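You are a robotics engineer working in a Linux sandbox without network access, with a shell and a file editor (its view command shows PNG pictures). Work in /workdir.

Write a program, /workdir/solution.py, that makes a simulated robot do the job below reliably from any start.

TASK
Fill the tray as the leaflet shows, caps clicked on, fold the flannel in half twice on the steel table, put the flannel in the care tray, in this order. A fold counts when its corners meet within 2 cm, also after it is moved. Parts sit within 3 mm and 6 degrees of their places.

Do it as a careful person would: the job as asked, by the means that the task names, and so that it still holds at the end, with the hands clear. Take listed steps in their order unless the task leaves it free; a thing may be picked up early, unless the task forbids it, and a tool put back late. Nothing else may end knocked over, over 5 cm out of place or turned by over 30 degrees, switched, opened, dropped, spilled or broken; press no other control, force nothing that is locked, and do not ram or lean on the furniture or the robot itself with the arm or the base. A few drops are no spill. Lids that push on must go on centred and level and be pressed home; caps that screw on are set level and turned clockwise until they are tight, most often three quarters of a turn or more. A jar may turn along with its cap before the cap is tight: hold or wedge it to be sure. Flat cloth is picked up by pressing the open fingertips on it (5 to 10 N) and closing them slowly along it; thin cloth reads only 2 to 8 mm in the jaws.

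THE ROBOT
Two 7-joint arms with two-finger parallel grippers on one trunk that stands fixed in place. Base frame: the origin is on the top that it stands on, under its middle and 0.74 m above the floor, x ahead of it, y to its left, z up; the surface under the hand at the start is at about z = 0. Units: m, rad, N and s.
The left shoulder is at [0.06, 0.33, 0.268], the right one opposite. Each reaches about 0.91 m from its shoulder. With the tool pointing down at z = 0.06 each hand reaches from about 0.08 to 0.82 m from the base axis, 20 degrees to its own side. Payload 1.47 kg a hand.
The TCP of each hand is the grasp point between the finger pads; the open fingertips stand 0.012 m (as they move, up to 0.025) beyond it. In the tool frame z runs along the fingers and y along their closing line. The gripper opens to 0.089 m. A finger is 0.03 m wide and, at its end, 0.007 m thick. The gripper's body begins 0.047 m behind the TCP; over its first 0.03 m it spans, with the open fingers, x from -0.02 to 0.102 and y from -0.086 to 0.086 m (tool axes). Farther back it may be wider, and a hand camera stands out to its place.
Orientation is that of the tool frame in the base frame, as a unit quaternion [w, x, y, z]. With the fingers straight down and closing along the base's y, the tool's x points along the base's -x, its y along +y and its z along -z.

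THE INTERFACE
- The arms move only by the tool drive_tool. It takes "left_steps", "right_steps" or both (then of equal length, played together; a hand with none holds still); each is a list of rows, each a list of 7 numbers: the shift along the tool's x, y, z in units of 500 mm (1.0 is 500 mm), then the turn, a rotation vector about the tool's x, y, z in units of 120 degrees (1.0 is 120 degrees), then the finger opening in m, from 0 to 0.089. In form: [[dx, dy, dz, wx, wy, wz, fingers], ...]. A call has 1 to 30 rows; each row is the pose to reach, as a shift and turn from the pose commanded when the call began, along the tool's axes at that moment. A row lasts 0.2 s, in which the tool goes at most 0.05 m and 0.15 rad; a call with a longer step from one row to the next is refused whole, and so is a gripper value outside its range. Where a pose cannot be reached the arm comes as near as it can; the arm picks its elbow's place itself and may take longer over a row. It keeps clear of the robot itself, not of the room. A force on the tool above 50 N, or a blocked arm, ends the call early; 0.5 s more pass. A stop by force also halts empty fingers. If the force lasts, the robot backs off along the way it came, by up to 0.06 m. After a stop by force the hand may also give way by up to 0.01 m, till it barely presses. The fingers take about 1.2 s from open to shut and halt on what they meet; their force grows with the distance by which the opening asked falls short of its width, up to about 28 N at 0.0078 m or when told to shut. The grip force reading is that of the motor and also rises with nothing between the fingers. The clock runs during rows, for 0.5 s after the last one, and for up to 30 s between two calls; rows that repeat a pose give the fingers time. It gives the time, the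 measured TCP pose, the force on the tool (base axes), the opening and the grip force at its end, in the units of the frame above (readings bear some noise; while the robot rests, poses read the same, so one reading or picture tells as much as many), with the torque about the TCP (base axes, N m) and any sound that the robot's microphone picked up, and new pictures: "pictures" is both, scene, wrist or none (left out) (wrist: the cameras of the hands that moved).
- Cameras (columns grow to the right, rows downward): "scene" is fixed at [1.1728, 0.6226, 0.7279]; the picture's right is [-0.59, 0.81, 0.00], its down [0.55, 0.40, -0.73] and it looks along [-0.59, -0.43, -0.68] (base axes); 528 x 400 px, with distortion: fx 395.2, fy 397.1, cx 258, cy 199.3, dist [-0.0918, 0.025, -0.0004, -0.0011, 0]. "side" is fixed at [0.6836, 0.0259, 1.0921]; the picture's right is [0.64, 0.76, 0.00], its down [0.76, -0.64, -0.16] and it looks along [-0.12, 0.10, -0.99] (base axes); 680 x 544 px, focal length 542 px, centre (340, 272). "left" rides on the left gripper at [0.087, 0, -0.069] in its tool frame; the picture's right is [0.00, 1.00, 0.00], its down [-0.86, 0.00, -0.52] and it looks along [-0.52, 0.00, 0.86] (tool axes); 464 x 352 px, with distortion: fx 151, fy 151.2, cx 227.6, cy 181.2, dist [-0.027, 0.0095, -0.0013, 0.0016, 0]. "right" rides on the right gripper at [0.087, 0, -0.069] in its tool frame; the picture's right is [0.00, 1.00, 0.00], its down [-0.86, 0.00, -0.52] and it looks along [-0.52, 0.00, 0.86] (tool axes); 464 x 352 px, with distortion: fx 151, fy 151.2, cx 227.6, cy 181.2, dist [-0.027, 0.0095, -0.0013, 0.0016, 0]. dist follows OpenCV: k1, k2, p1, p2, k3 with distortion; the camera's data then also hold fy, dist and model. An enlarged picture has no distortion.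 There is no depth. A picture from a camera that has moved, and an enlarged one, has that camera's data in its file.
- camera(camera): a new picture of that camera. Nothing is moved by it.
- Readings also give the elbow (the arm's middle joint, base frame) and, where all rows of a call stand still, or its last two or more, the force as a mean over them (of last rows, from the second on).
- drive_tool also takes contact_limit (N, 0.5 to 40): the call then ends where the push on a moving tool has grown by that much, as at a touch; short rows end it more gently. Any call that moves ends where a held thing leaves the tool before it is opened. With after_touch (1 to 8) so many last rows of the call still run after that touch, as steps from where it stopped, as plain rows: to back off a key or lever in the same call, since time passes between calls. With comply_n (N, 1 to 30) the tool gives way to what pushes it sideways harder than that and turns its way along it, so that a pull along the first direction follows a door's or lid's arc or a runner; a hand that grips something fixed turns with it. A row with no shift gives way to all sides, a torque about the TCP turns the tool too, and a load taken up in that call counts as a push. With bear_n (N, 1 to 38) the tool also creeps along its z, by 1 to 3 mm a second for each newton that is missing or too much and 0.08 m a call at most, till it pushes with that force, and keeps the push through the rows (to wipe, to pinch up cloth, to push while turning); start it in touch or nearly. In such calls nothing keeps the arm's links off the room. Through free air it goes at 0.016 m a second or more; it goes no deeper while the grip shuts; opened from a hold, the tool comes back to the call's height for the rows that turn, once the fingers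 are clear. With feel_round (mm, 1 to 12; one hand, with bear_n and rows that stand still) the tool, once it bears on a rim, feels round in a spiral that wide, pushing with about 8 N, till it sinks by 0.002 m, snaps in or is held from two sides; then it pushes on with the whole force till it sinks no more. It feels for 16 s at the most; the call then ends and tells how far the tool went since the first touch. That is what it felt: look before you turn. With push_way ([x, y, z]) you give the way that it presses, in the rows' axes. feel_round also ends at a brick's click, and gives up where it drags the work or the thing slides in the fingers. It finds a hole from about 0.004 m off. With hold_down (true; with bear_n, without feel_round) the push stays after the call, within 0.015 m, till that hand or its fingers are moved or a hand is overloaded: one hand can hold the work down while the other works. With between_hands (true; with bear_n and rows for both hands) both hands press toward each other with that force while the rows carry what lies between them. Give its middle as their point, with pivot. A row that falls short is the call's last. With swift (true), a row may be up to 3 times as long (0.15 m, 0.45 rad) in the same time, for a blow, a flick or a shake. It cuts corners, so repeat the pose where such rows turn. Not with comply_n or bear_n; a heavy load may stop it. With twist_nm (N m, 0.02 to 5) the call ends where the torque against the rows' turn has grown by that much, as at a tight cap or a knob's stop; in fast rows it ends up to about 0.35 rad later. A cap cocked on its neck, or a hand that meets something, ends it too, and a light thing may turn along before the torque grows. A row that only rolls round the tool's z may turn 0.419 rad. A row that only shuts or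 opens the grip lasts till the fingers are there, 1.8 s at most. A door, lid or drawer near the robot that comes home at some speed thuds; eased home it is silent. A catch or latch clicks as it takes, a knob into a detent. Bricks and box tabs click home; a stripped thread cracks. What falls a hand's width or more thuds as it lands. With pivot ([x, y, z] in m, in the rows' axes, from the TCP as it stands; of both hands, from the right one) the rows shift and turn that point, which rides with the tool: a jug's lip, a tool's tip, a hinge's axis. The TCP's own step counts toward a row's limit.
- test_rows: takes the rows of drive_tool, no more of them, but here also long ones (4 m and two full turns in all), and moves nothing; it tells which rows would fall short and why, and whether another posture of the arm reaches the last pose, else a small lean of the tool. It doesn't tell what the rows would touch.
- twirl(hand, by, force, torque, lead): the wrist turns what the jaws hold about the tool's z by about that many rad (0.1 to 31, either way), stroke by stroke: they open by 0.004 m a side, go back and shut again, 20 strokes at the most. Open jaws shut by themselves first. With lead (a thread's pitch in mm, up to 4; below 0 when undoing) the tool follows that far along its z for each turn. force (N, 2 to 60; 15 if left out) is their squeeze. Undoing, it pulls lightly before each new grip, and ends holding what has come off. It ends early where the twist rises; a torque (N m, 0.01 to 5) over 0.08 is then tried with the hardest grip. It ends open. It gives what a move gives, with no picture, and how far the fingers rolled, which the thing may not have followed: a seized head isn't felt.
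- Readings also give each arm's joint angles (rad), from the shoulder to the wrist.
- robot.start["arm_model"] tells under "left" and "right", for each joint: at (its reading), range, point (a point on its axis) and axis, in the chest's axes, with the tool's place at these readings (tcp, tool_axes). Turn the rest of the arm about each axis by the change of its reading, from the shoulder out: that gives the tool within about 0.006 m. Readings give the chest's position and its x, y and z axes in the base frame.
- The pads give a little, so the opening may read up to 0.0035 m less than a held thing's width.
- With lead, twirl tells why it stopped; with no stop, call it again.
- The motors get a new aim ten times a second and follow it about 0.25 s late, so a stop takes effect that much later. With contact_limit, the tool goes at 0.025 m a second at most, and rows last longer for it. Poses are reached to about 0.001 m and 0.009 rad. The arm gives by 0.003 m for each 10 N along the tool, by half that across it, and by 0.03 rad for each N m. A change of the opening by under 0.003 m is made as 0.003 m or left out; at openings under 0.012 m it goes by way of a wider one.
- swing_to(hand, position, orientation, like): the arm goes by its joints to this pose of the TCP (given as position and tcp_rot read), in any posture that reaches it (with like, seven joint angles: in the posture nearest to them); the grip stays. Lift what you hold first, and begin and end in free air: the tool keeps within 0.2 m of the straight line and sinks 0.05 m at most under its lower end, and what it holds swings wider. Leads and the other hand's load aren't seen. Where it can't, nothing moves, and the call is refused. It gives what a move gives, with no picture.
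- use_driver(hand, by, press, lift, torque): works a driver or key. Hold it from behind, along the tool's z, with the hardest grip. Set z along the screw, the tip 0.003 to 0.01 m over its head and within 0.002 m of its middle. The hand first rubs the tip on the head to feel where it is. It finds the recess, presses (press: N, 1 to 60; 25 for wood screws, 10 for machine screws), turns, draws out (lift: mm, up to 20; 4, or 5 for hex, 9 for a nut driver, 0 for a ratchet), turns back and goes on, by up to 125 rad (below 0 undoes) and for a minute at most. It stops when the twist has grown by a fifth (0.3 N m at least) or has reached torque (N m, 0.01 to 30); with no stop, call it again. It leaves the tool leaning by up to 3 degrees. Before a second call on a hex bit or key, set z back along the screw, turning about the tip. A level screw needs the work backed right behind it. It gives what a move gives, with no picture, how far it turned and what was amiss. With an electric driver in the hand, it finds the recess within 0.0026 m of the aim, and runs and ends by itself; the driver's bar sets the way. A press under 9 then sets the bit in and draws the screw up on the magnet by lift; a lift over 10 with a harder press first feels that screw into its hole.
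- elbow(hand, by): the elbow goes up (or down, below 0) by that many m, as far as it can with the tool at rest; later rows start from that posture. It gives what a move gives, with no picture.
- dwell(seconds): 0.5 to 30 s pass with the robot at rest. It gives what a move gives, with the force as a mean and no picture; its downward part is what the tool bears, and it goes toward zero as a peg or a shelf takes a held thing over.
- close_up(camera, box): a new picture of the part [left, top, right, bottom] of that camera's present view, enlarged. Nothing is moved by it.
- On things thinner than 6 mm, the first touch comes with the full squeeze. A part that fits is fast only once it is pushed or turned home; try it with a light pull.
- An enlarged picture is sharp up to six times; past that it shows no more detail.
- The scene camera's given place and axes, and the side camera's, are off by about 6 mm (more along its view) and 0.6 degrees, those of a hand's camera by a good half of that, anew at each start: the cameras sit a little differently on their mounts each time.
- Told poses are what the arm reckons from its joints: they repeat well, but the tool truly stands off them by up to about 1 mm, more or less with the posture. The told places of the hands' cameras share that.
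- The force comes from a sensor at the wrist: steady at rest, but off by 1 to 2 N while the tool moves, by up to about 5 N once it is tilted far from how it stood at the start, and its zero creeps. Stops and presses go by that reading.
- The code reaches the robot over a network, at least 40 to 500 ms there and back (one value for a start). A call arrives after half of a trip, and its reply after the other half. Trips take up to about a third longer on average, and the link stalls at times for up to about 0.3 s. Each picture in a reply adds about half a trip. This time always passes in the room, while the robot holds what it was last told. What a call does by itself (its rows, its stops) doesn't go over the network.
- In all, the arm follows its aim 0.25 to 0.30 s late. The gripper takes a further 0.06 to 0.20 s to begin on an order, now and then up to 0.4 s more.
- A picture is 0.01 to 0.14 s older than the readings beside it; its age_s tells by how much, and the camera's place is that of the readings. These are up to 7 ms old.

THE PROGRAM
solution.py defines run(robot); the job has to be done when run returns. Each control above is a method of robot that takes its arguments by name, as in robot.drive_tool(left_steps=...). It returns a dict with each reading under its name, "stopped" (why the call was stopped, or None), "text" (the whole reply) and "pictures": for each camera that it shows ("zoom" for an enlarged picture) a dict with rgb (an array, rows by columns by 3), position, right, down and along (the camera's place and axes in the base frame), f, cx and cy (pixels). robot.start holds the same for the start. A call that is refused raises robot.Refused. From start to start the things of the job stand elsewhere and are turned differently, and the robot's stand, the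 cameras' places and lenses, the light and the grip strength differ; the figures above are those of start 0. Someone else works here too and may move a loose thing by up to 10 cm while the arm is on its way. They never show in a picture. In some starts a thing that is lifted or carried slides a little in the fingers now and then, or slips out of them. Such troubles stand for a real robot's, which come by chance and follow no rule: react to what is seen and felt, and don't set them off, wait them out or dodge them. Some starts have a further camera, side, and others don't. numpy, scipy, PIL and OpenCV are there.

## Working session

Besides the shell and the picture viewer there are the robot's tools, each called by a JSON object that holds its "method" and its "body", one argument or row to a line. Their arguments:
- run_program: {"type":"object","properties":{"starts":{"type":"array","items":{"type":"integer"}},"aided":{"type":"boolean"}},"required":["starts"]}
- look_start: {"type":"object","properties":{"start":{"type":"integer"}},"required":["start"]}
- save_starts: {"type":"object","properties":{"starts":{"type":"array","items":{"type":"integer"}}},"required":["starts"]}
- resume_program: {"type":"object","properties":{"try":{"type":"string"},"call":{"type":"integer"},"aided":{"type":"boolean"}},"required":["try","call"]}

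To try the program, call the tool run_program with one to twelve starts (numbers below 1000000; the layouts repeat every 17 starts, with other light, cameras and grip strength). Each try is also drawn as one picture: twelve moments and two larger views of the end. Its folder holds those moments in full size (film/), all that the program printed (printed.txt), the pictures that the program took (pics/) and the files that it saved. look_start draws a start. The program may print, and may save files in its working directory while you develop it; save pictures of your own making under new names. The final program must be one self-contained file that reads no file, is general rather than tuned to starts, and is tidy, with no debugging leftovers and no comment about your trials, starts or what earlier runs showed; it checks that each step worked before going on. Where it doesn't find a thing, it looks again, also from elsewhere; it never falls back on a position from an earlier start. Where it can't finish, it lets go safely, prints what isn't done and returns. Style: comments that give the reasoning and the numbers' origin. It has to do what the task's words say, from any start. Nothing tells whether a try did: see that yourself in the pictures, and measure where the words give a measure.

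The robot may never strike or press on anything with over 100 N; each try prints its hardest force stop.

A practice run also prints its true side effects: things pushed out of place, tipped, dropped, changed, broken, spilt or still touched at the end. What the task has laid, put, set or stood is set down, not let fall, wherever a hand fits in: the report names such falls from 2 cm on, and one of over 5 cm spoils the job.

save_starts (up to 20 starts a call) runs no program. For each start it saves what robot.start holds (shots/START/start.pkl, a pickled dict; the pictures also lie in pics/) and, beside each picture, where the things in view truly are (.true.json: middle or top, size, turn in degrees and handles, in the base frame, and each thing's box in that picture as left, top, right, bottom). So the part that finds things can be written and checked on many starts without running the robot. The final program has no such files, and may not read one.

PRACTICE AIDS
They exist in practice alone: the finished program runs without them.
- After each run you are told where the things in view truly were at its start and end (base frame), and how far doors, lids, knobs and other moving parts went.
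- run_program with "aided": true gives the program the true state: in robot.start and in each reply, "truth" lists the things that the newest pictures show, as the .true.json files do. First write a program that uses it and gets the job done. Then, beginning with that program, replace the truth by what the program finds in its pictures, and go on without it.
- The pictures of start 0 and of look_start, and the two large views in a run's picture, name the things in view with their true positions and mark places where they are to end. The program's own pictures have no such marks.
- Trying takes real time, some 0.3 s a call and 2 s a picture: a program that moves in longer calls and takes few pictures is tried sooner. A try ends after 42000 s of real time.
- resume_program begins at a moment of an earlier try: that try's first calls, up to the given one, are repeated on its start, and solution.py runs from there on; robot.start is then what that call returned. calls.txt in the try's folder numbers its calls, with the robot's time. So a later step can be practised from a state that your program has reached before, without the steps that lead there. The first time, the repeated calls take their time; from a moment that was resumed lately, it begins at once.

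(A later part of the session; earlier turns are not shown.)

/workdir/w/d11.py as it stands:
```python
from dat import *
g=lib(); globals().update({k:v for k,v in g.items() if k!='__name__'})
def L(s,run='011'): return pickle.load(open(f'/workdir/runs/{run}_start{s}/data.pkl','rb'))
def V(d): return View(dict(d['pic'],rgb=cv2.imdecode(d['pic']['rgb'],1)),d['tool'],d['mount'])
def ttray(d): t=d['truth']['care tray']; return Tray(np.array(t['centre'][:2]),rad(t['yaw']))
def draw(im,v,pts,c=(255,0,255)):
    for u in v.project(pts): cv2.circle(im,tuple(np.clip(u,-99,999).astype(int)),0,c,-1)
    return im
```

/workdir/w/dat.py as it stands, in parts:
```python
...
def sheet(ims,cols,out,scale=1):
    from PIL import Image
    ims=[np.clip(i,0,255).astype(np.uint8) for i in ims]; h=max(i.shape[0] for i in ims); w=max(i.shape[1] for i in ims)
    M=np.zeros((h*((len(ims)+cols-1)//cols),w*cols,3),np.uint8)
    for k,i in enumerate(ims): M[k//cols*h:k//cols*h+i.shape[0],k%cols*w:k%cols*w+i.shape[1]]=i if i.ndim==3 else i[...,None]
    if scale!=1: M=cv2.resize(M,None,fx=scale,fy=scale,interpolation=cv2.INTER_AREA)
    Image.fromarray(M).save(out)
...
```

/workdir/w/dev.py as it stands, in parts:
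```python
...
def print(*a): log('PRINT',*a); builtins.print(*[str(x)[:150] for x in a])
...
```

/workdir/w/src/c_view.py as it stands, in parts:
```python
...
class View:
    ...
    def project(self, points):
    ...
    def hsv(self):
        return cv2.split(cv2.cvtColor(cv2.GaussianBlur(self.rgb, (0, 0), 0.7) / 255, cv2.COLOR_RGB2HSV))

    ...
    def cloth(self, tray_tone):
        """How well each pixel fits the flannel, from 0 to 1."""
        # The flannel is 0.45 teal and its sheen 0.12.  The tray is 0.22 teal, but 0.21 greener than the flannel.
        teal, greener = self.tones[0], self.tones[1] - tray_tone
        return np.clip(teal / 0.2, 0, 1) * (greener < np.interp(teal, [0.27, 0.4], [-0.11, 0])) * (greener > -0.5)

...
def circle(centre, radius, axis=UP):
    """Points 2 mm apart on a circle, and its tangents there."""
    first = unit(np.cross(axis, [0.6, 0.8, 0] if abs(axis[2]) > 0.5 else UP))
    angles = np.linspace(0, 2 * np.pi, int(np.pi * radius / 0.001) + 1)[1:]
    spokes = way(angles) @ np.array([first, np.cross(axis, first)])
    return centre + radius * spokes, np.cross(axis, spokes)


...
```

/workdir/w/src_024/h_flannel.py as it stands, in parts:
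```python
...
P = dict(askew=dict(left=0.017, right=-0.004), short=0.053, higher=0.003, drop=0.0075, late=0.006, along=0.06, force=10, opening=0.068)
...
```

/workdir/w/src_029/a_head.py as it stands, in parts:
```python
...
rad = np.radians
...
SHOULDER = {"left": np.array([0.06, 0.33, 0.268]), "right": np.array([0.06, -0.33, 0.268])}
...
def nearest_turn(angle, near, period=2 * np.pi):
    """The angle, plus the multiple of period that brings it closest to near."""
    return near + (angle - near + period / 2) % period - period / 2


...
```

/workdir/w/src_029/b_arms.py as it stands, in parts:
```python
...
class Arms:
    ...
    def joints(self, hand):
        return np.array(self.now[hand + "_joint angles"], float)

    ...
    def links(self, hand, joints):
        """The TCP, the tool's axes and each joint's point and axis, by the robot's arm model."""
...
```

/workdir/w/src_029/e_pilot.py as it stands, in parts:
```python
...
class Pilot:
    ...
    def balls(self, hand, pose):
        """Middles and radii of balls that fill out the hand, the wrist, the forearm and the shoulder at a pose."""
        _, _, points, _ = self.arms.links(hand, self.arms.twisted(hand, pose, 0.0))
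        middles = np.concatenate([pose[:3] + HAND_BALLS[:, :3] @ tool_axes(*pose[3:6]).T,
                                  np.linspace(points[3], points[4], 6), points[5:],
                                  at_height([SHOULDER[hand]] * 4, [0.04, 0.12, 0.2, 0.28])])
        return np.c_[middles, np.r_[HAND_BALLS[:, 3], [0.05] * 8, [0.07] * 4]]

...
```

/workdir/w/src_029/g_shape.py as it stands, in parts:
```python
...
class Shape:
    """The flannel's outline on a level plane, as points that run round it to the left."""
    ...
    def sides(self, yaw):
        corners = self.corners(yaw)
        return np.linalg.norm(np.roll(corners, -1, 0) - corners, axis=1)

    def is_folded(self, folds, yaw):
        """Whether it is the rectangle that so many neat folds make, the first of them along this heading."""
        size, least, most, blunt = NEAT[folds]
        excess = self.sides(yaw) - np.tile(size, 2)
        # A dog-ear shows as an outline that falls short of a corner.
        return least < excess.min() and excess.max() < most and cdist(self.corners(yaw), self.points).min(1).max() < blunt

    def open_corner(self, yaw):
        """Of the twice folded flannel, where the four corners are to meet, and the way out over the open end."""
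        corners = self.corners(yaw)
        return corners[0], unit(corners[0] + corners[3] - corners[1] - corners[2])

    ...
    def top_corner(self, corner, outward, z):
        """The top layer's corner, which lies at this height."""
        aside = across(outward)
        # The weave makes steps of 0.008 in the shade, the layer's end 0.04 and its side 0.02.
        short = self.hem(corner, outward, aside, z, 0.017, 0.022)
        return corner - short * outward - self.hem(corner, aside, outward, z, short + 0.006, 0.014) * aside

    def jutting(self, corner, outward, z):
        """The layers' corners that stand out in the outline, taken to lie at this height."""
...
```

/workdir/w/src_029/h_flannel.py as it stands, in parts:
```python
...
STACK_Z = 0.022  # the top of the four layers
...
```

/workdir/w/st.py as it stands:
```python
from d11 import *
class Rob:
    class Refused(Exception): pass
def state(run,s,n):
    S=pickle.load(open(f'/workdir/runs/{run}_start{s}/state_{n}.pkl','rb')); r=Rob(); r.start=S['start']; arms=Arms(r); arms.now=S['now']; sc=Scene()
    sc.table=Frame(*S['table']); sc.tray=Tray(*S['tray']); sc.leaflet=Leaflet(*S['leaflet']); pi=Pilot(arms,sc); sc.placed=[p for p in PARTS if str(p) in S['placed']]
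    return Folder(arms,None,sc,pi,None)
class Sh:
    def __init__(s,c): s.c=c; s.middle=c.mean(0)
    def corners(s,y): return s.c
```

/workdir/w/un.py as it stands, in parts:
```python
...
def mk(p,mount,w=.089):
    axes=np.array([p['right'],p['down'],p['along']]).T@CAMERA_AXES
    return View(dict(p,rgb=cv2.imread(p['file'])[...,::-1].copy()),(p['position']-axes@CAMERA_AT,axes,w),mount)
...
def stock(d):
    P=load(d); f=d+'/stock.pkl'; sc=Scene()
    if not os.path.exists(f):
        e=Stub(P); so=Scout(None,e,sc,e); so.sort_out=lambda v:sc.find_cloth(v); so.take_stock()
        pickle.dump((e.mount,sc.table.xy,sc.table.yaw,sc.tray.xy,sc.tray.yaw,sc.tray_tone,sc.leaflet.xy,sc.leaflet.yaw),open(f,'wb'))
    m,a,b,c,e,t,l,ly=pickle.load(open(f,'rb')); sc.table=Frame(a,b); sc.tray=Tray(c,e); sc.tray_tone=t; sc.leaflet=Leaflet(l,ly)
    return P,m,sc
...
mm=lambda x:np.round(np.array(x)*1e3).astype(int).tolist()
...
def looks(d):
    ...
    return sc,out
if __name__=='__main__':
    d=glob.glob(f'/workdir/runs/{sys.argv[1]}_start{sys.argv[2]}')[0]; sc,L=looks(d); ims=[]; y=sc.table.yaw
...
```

View /tmp/a.png

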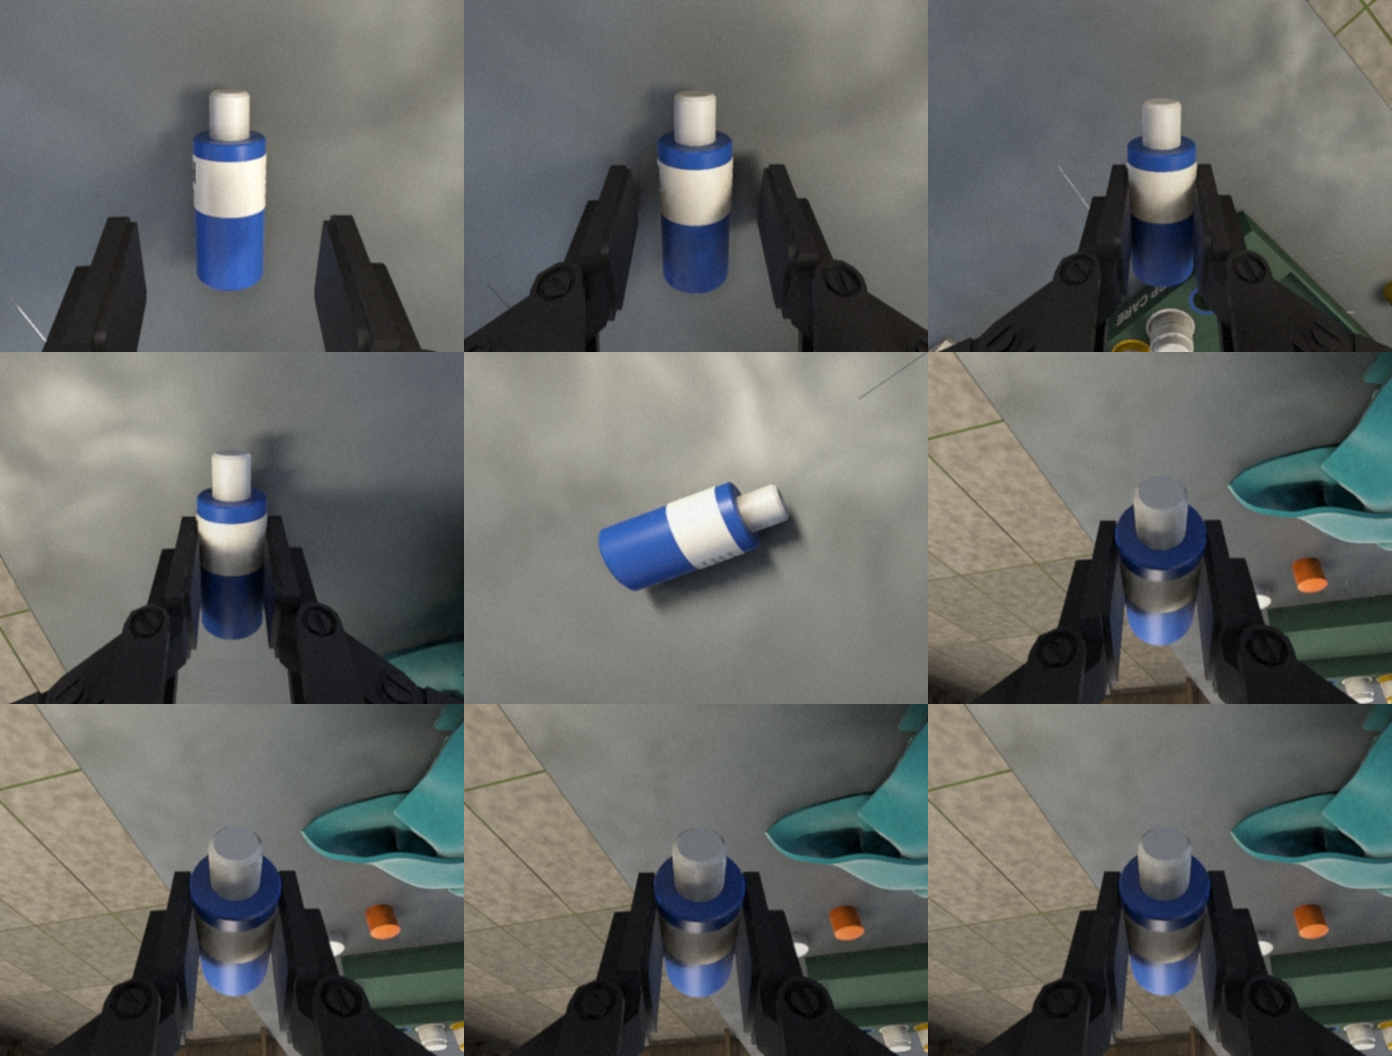

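```bash
cd /workdir/w; cat > ra.py <<'E'
from st import *
import glob,json
for run,s in (('025',867),('025',869),('025',872),('025',877),('025',880),('025',883)):
    n=min(int(f.split('_')[-1][:-4]) for f in glob.glob(f'/workdir/runs/{run}_start{s}/state_*.pkl')); f=state(run,s,n); a=f.arms
    p,ax,pts,axes=a.links('right',a.joints('right')); print(s,a.joints('right').round(2),a.now['right_elbow'],pts[[2,3,4,5]].round(2).tolist())
    pose=np.array([.245,-.19,.171,rad(-151),rad(-15),0,.03]); L=f.pilot.balls('left',pose)
    up=np.linspace(SHOULDER['right'],pts[2],6); fore=np.linspace(pts[3],pts[4],6)
    print('   gaps upper',(cdist(L[:,:3],up)-L[:,3:]-.047).min().round(3),'elbow',(cdist(L[:,:3],pts[2:4])-L[:,3:]-.047).min().round(3),'fore',(cdist(L[:,:3],fore)-L[:,3:]-.047).min().round(3))
ims=[]
for s in (896,898,900,902,904,906,907,905):
    d=f'/workdir/runs/029_start{s}'; im=cv2.imread(d+'/film.png')[600:1000,640:1280,::-1]; ims.append(cv2.resize(im[:,50:590],(432,320)))
for s in (896,900,904,906):
    d=f'/workdir/runs/029_start{s}'; im=cv2.imread(d+'/film.png')[600:1000,50:590,::-1]; ims.append(cv2.resize(im,(432,320)))
sheet(ims,4,'/tmp/a.png')
E
python3 ra.py
```

```text
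867 [-0.31 -0.54 -0.35  2.3  -0.18  1.36 -0.94] [-0.0481, -0.3139, 0.5449] [[-0.08, -0.28, 0.52], [-0.05, -0.31, 0.55], [0.24, -0.52, 0.55], [0.24, -0.52, 0.55]]
   gaps upper 0.066 elbow 0.213 fore 0.178
869 [-0.3  -0.55 -0.36  2.3  -0.19  1.36 -0.92] [-0.051, -0.3148, 0.544] [[-0.09, -0.28, 0.52], [-0.05, -0.32, 0.54], [0.24, -0.52, 0.55], [0.24, -0.52, 0.55]]
   gaps upper 0.066 elbow 0.214 fore 0.179
872 [-0.47 -0.52 -0.23  2.3  -0.12  1.34 -0.99] [-0.035, -0.295, 0.5481] [[-0.07, -0.26, 0.52], [-0.04, -0.29, 0.55], [0.24, -0.51, 0.55], [0.24, -0.51, 0.55]]
   gaps upper 0.066 elbow 0.195 fore 0.167
877 [-0.31 -0.55 -0.35  2.3  -0.18  1.36 -0.94] [-0.05, -0.3128, 0.544] [[-0.08, -0.28, 0.52], [-0.05, -0.31, 0.54], [0.24, -0.52, 0.55], [0.24, -0.52, 0.55]]
   gaps upper 0.066 elbow 0.213 fore 0.179
880 [-0.36 -0.53 -0.32  2.3  -0.16  1.36 -0.95] [-0.045, -0.308, 0.546] [[-0.08, -0.28, 0.52], [-0.05, -0.31, 0.55], [0.24, -0.52, 0.55], [0.24, -0.52, 0.55]]
   gaps upper 0.066 elbow 0.209 fore 0.176
883 [-0.43 -0.52 -0.26  2.3  -0.13  1.35 -0.98] [-0.0389, -0.3001, 0.5468] [[-0.07, -0.27, 0.52], [-0.04, -0.3, 0.55], [0.24, -0.51, 0.55], [0.24, -0.51, 0.55]]
   gaps upper 0.066 elbow 0.2 fore 0.17
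```

View /tmp/a.png

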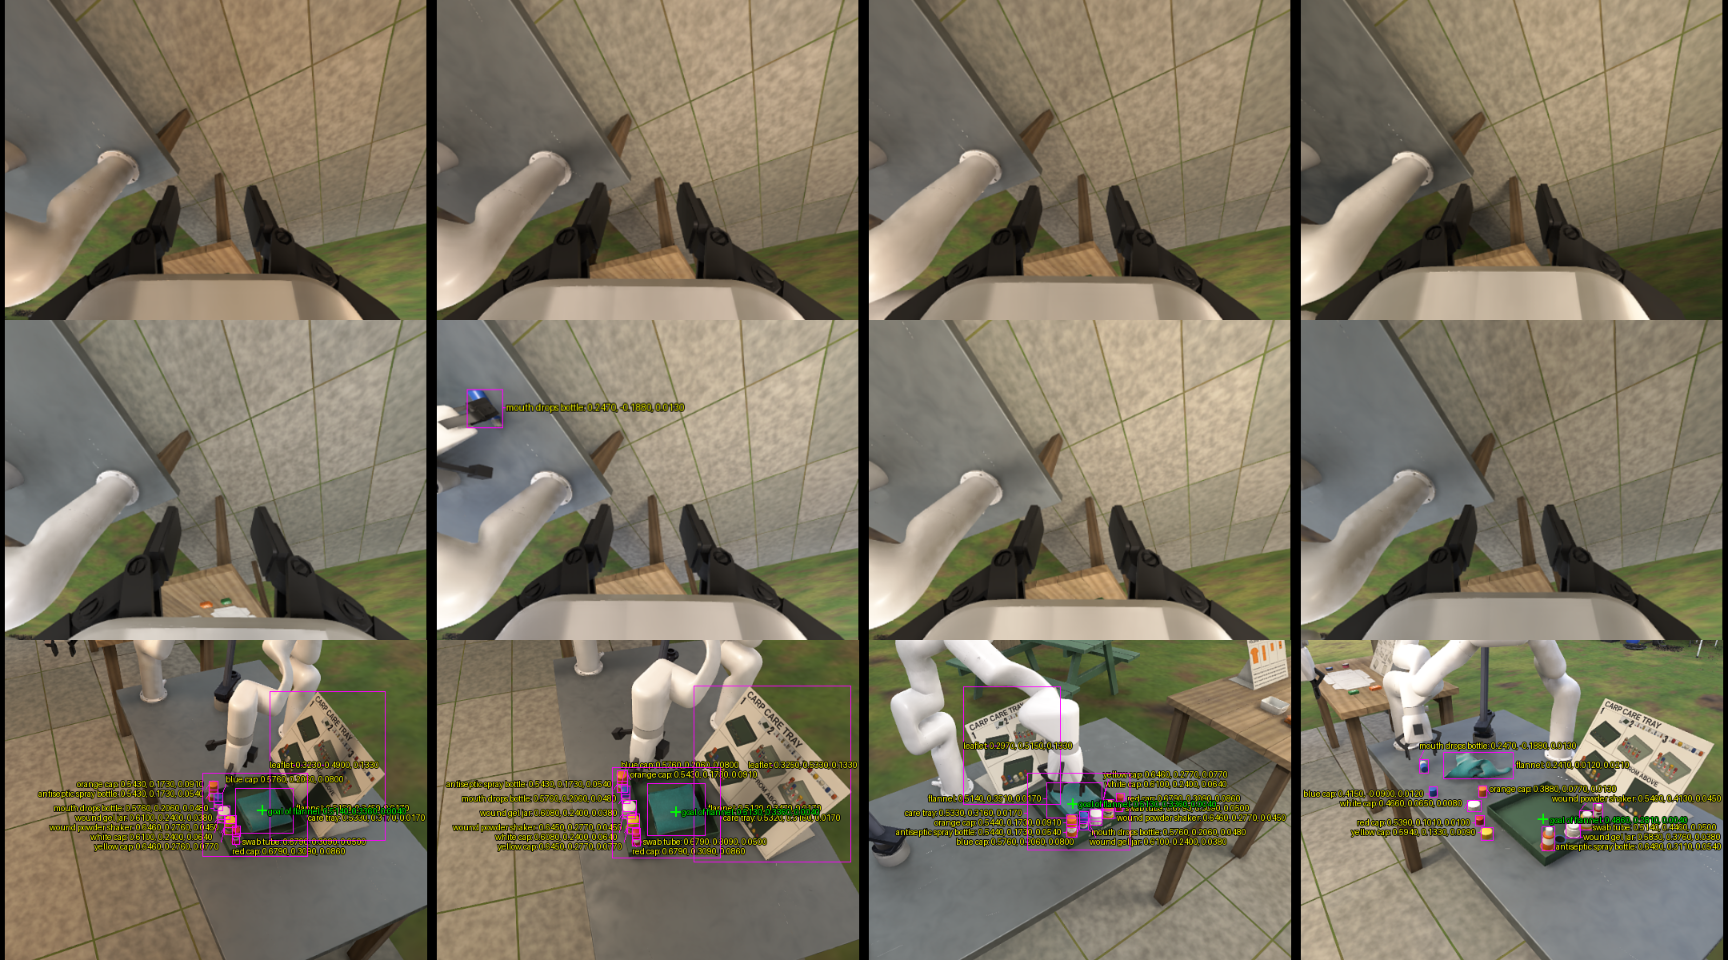

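```bash
cd /workdir/w; cat > un2.py <<'E'
from un import *
from multiprocessing import Pool
def job(s):
    d=glob.glob(f'/workdir/runs/{sys.argv[1]}_start{s}')[0]; sc,L=looks(d); P,m,_=stock(d); o=[]; y=sc.table.yaw; ims=[]
    for p,v,sh,two,ing in L:
        txt='%d:%.2f'%(p['t'],sh.area/.09)
        if .45<sh.area/.09<.53: txt+=str(mm(sh.sides(y)))
        if two:
            nx=P[[q['n'] for q in P].index(p['n'])+1:][:1]; yy=nearest_turn(sc.tray.yaw,y,np.pi/2) if ing else y
            c,out=sh.open_corner(yy); g=.004*bool(ing); F=[sh.top_corner(c,out,g+STACK_Z),*sh.jutting(c,out,g+.014)]; e1=cdist(F,F).max(); e2=0
            if nx:
                w=mk(nx[0],m)
                if np.linalg.norm(w.tool[0][:2]-c)<.01:
                    cl,li=w.cloth(sc.tray_tone),w.hsv[2]
                    if ing: cl=cl*(li>.42*np.average(li,weights=cl+1e-9))
                    F+=Shape(w,cl,c,g+.007).jutting(c,out,g+.007); e2=cdist(F,F).max()
                    if ing:
                        im=w.rgb.astype(np.uint8).copy()
                        for k,q in enumerate(F): cv2.circle(im,tuple(w.project(np.array([[*q,g+(.022 if k==0 else .007)]]))[0].astype(int).tolist()),3,(255,0,255) if k==0 else (255,0,0),1)
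                        cv2.putText(im,f'{s} {e2*1e3:.1f}',(3,14),0,.5,(255,255,0),1); ims.append(im[:352])
            txt+=f" [{'TRAY' if ing else 'table'} {e1*1e3:.1f}/{e2*1e3:.1f} f{sh.is_folded(2,yy):d}]"
        o.append(txt)
    return f'{s} '+' '.join(o),ims
if __name__=='__main__':
    R=Pool(2).map(job,sys.argv[2:])
    for t,_ in R: print(t)
    sheet([cv2.resize(i,(464,352)) for _,I in R for i in I],4,'/tmp/a.png')
E
time python3 un2.py 029 896 897 898 899 900 901 902 903 904 905 907
```

```text
896 473:0.35 535:0.98 575:0.50[296, 150, 304, 148] 609:0.24 [table 6.8/18.6 f1] 655:0.25 [TRAY 7.3/7.3 f1]
897 404:0.37 458:0.98 497:0.49[293, 150, 303, 147] 526:0.26 [table 23.2/0.0 f1] 558:0.30 614:0.48[303, 147, 272, 152] 663:0.98 698:0.49[295, 146, 305, 148] 727:0.25 [table 1.8/10.3 f1] 769:0.26 [TRAY 1.8/8.6 f1]
898 475:0.23 527:0.95 578:0.98 617:0.49[293, 149, 303, 147] 650:0.25 [table 20.7/20.7 f1] 690:0.38 737:0.89 790:0.98 829:0.50[294, 149, 306, 149] 861:0.24 [table 3.7/5.5 f1] 907:0.25 [TRAY 5.8/5.8 f1]
899 378:0.39 437:0.98 476:0.49[294, 144, 304, 154] 507:0.25 [table 13.8/14.7 f1] 552:0.25 [TRAY 14.1/18.2 f1]
900 373:0.24 428:0.89 474:0.98 509:0.49[294, 149, 304, 146] 537:0.25 [table 6.7/6.7 f1] 578:0.25 [TRAY 17.3/17.5 f1]
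901 467:0.30 522:0.91 576:0.98 616:0.50[296, 151, 303, 148] 648:0.24 [table 4.2/4.2 f1] 693:0.25 [TRAY 4.4/7.1 f1]
902 500:0.34 555:0.98 592:0.49[292, 144, 304, 150] 621:0.25 [table 7.1/12.9 f1] 665:0.26 [TRAY 13.7/16.1 f1]
903 383:0.37 442:0.97 485:0.49[293, 145, 304, 148] 527:0.25 [table 14.6/14.6 f1] 572:0.25 [TRAY 12.8/13.3 f1]
904 413:0.34 460:0.98 499:0.49[294, 146, 303, 151] 529:0.25 [table 6.3/11.1 f1] 573:0.25 [TRAY 9.3/9.3 f1]
905 375:0.23 422:0.96 460:0.49[292, 148, 301, 145] 490:0.24 [table 2.0/22.8 f1] 525:0.46[56, 375, 248, 251] 575:0.88 620:0.98 658:0.50[294, 144, 304, 154] 688:0.25 [table 8.4/23.5 f1] 729:0.43 776:0.41 806:0.46[145, 268, 147, 438] 858:0.77 913:0.93 959:0.98 996:0.49[294, 149, 303, 146] 1025:0.25 [table 12.4/12.4 f1] 1071:0.26 [TRAY 15.3/17.3 f1]
907 390:0.37 437:0.98 475:0.49[294, 147, 304, 149] 509:0.36 560:0.45[60, 351, 257, 269] 612:0.96 650:0.49[298, 149, 302, 147] 679:0.24 [table 5.0/8.3 f1] 723:0.25 [TRAY 6.7/7.3 f1]/workdir/w/un.py:39: RuntimeWarning: invalid value encountered in arccos
  v=mk(p,m); z=v.tool[0][2]; pitch=np.degrees(np.arccos(-v.tool[1][2,2]))
/workdir/w/un.py:39: RuntimeWarning: invalid value encountered in arccos
  v=mk(p,m); z=v.tool[0][2]; pitch=np.degrees(np.arccos(-v.tool[1][2,2]))

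real	1m0.930s
user	1m51.468s
sys	0m4.627s
```

View /tmp/a.png

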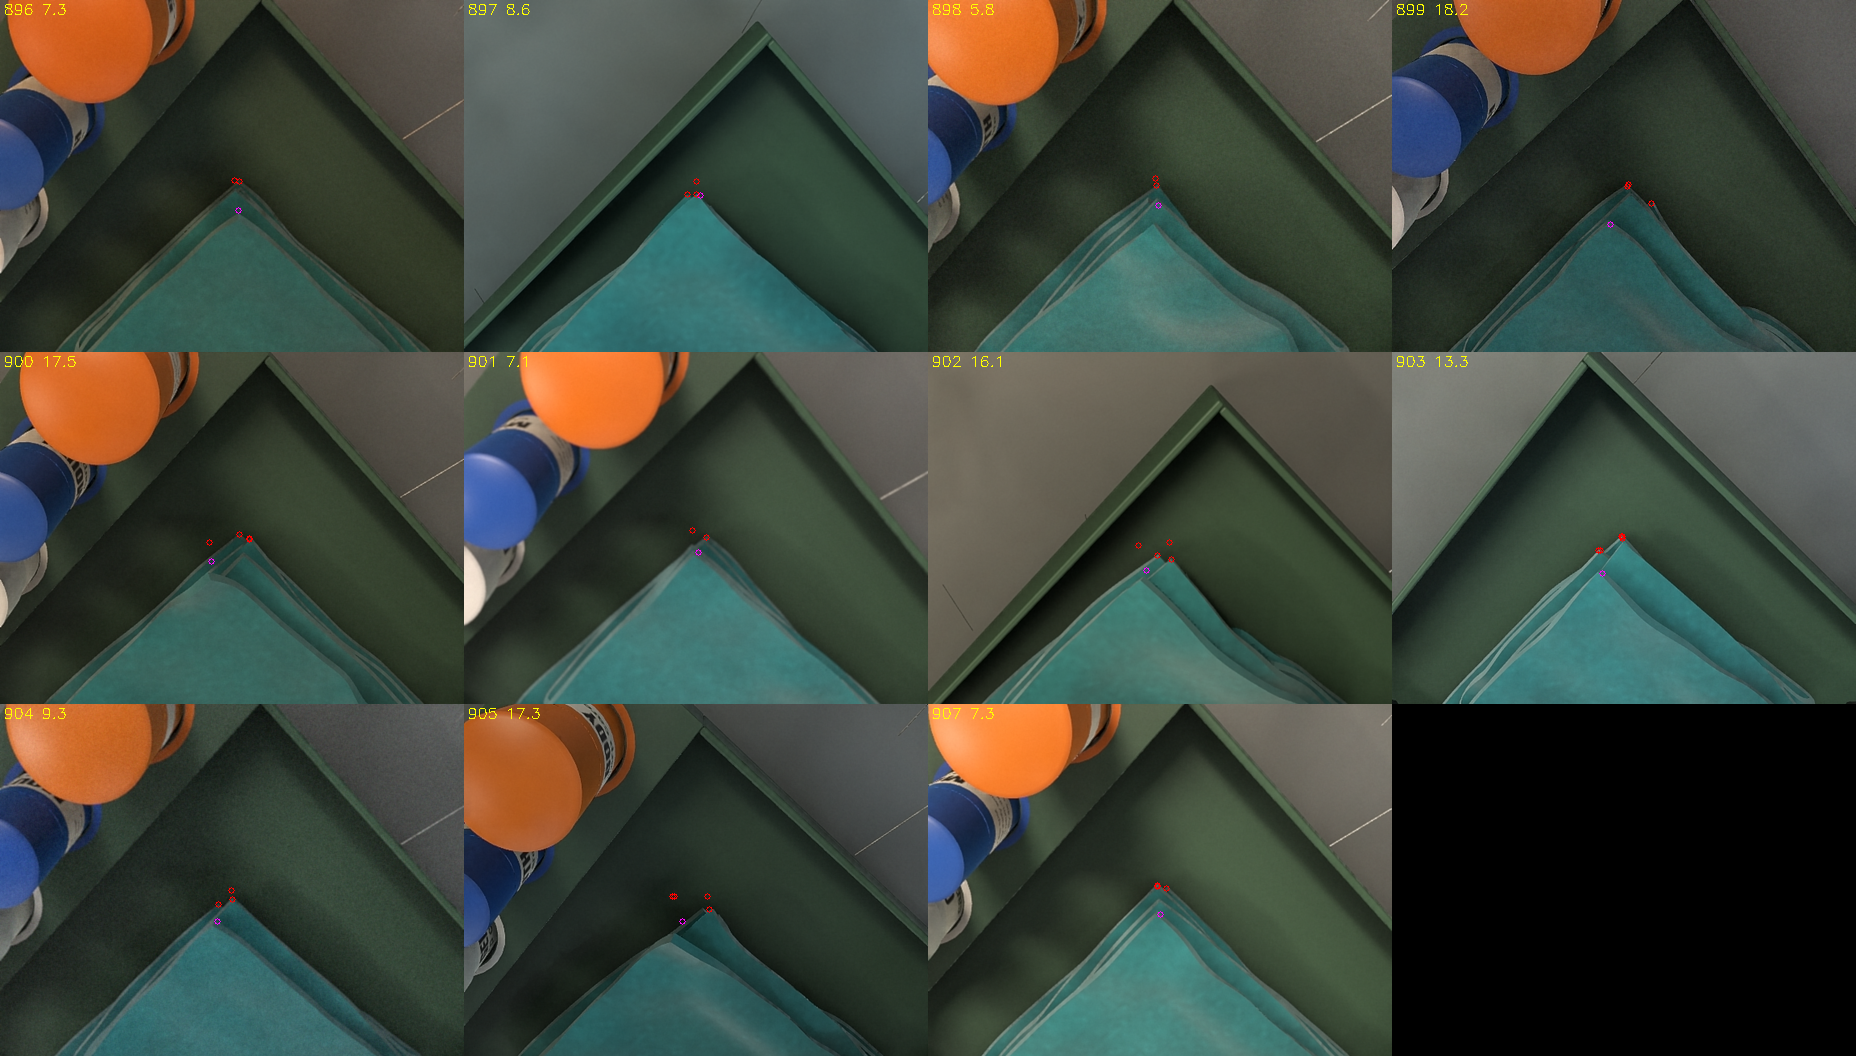

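```bash
cd /workdir; ls w w/src; wc -l w/src/*
```

```text
w:
ac.py
ac2.py
arm.py
b6.sh
build.py
cam.py
ce.py
cl0.py
cl1.py
col.py
cv.py
d11.py
dat.py
dc.py
dev.py
dry.py
dryx.py
e1.py
e2.py
e3.py
e4.py
e5.py
e6.py
ed.py
f1.py
f2.py
fake.py
fk.sh
fl.sh
fo.py
h1.py
h2.py
h3.py
hb.py
heaps.py
hv.py
inf.py
keys.py
lg.sh
lib0.py
m1.png
m2.png
mkkeys.py
ml.py
mont.py
mt.py
opt.py
plan.py
post.py
post2.py
ra.py
ring.py
sd.py
seq.py
so.py
sol_026.py.txt
sol_029.py.txt
sp.py
sp2.py
spreads.pkl
sq.sh
sqv.py
src
src_018
src_019
src_023
src_024
src_025
src_026
src_027
src_028pre
src_029
st.py
stacks.pkl
stv.py
sub.py
sv.py
sv2.py
sv3.py
t1.py
t10.py
t11.py
t2.py
t3.py
t4.py
t5.py
t6.py
t7.py
t8.py
t9.py
tr.py
tv.py
u906.py
un.py
un2.py
v1.py
vs.py
x0.py
x1.py
x2.py
x3.py
x4.py
x5.py
x6.py
x7.py
x8.py
x9.py
xk.py

w/src:
a_head.py
b_arms.py
c_view.py
d_things.py
d_tscene.py
e_pilot.py
e_scout.py
f_tray.py
g_shape.py
h_flannel.py
z_run.py
   139 w/src/a_head.py
   142 w/src/b_arms.py
   209 w/src/c_view.py
   202 w/src/d_things.py
   146 w/src/d_tscene.py
    94 w/src/e_pilot.py
   165 w/src/e_scout.py
   410 w/src/f_tray.py
   124 w/src/g_shape.py
   513 w/src/h_flannel.py
    29 w/src/z_run.py
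  2173 total
```

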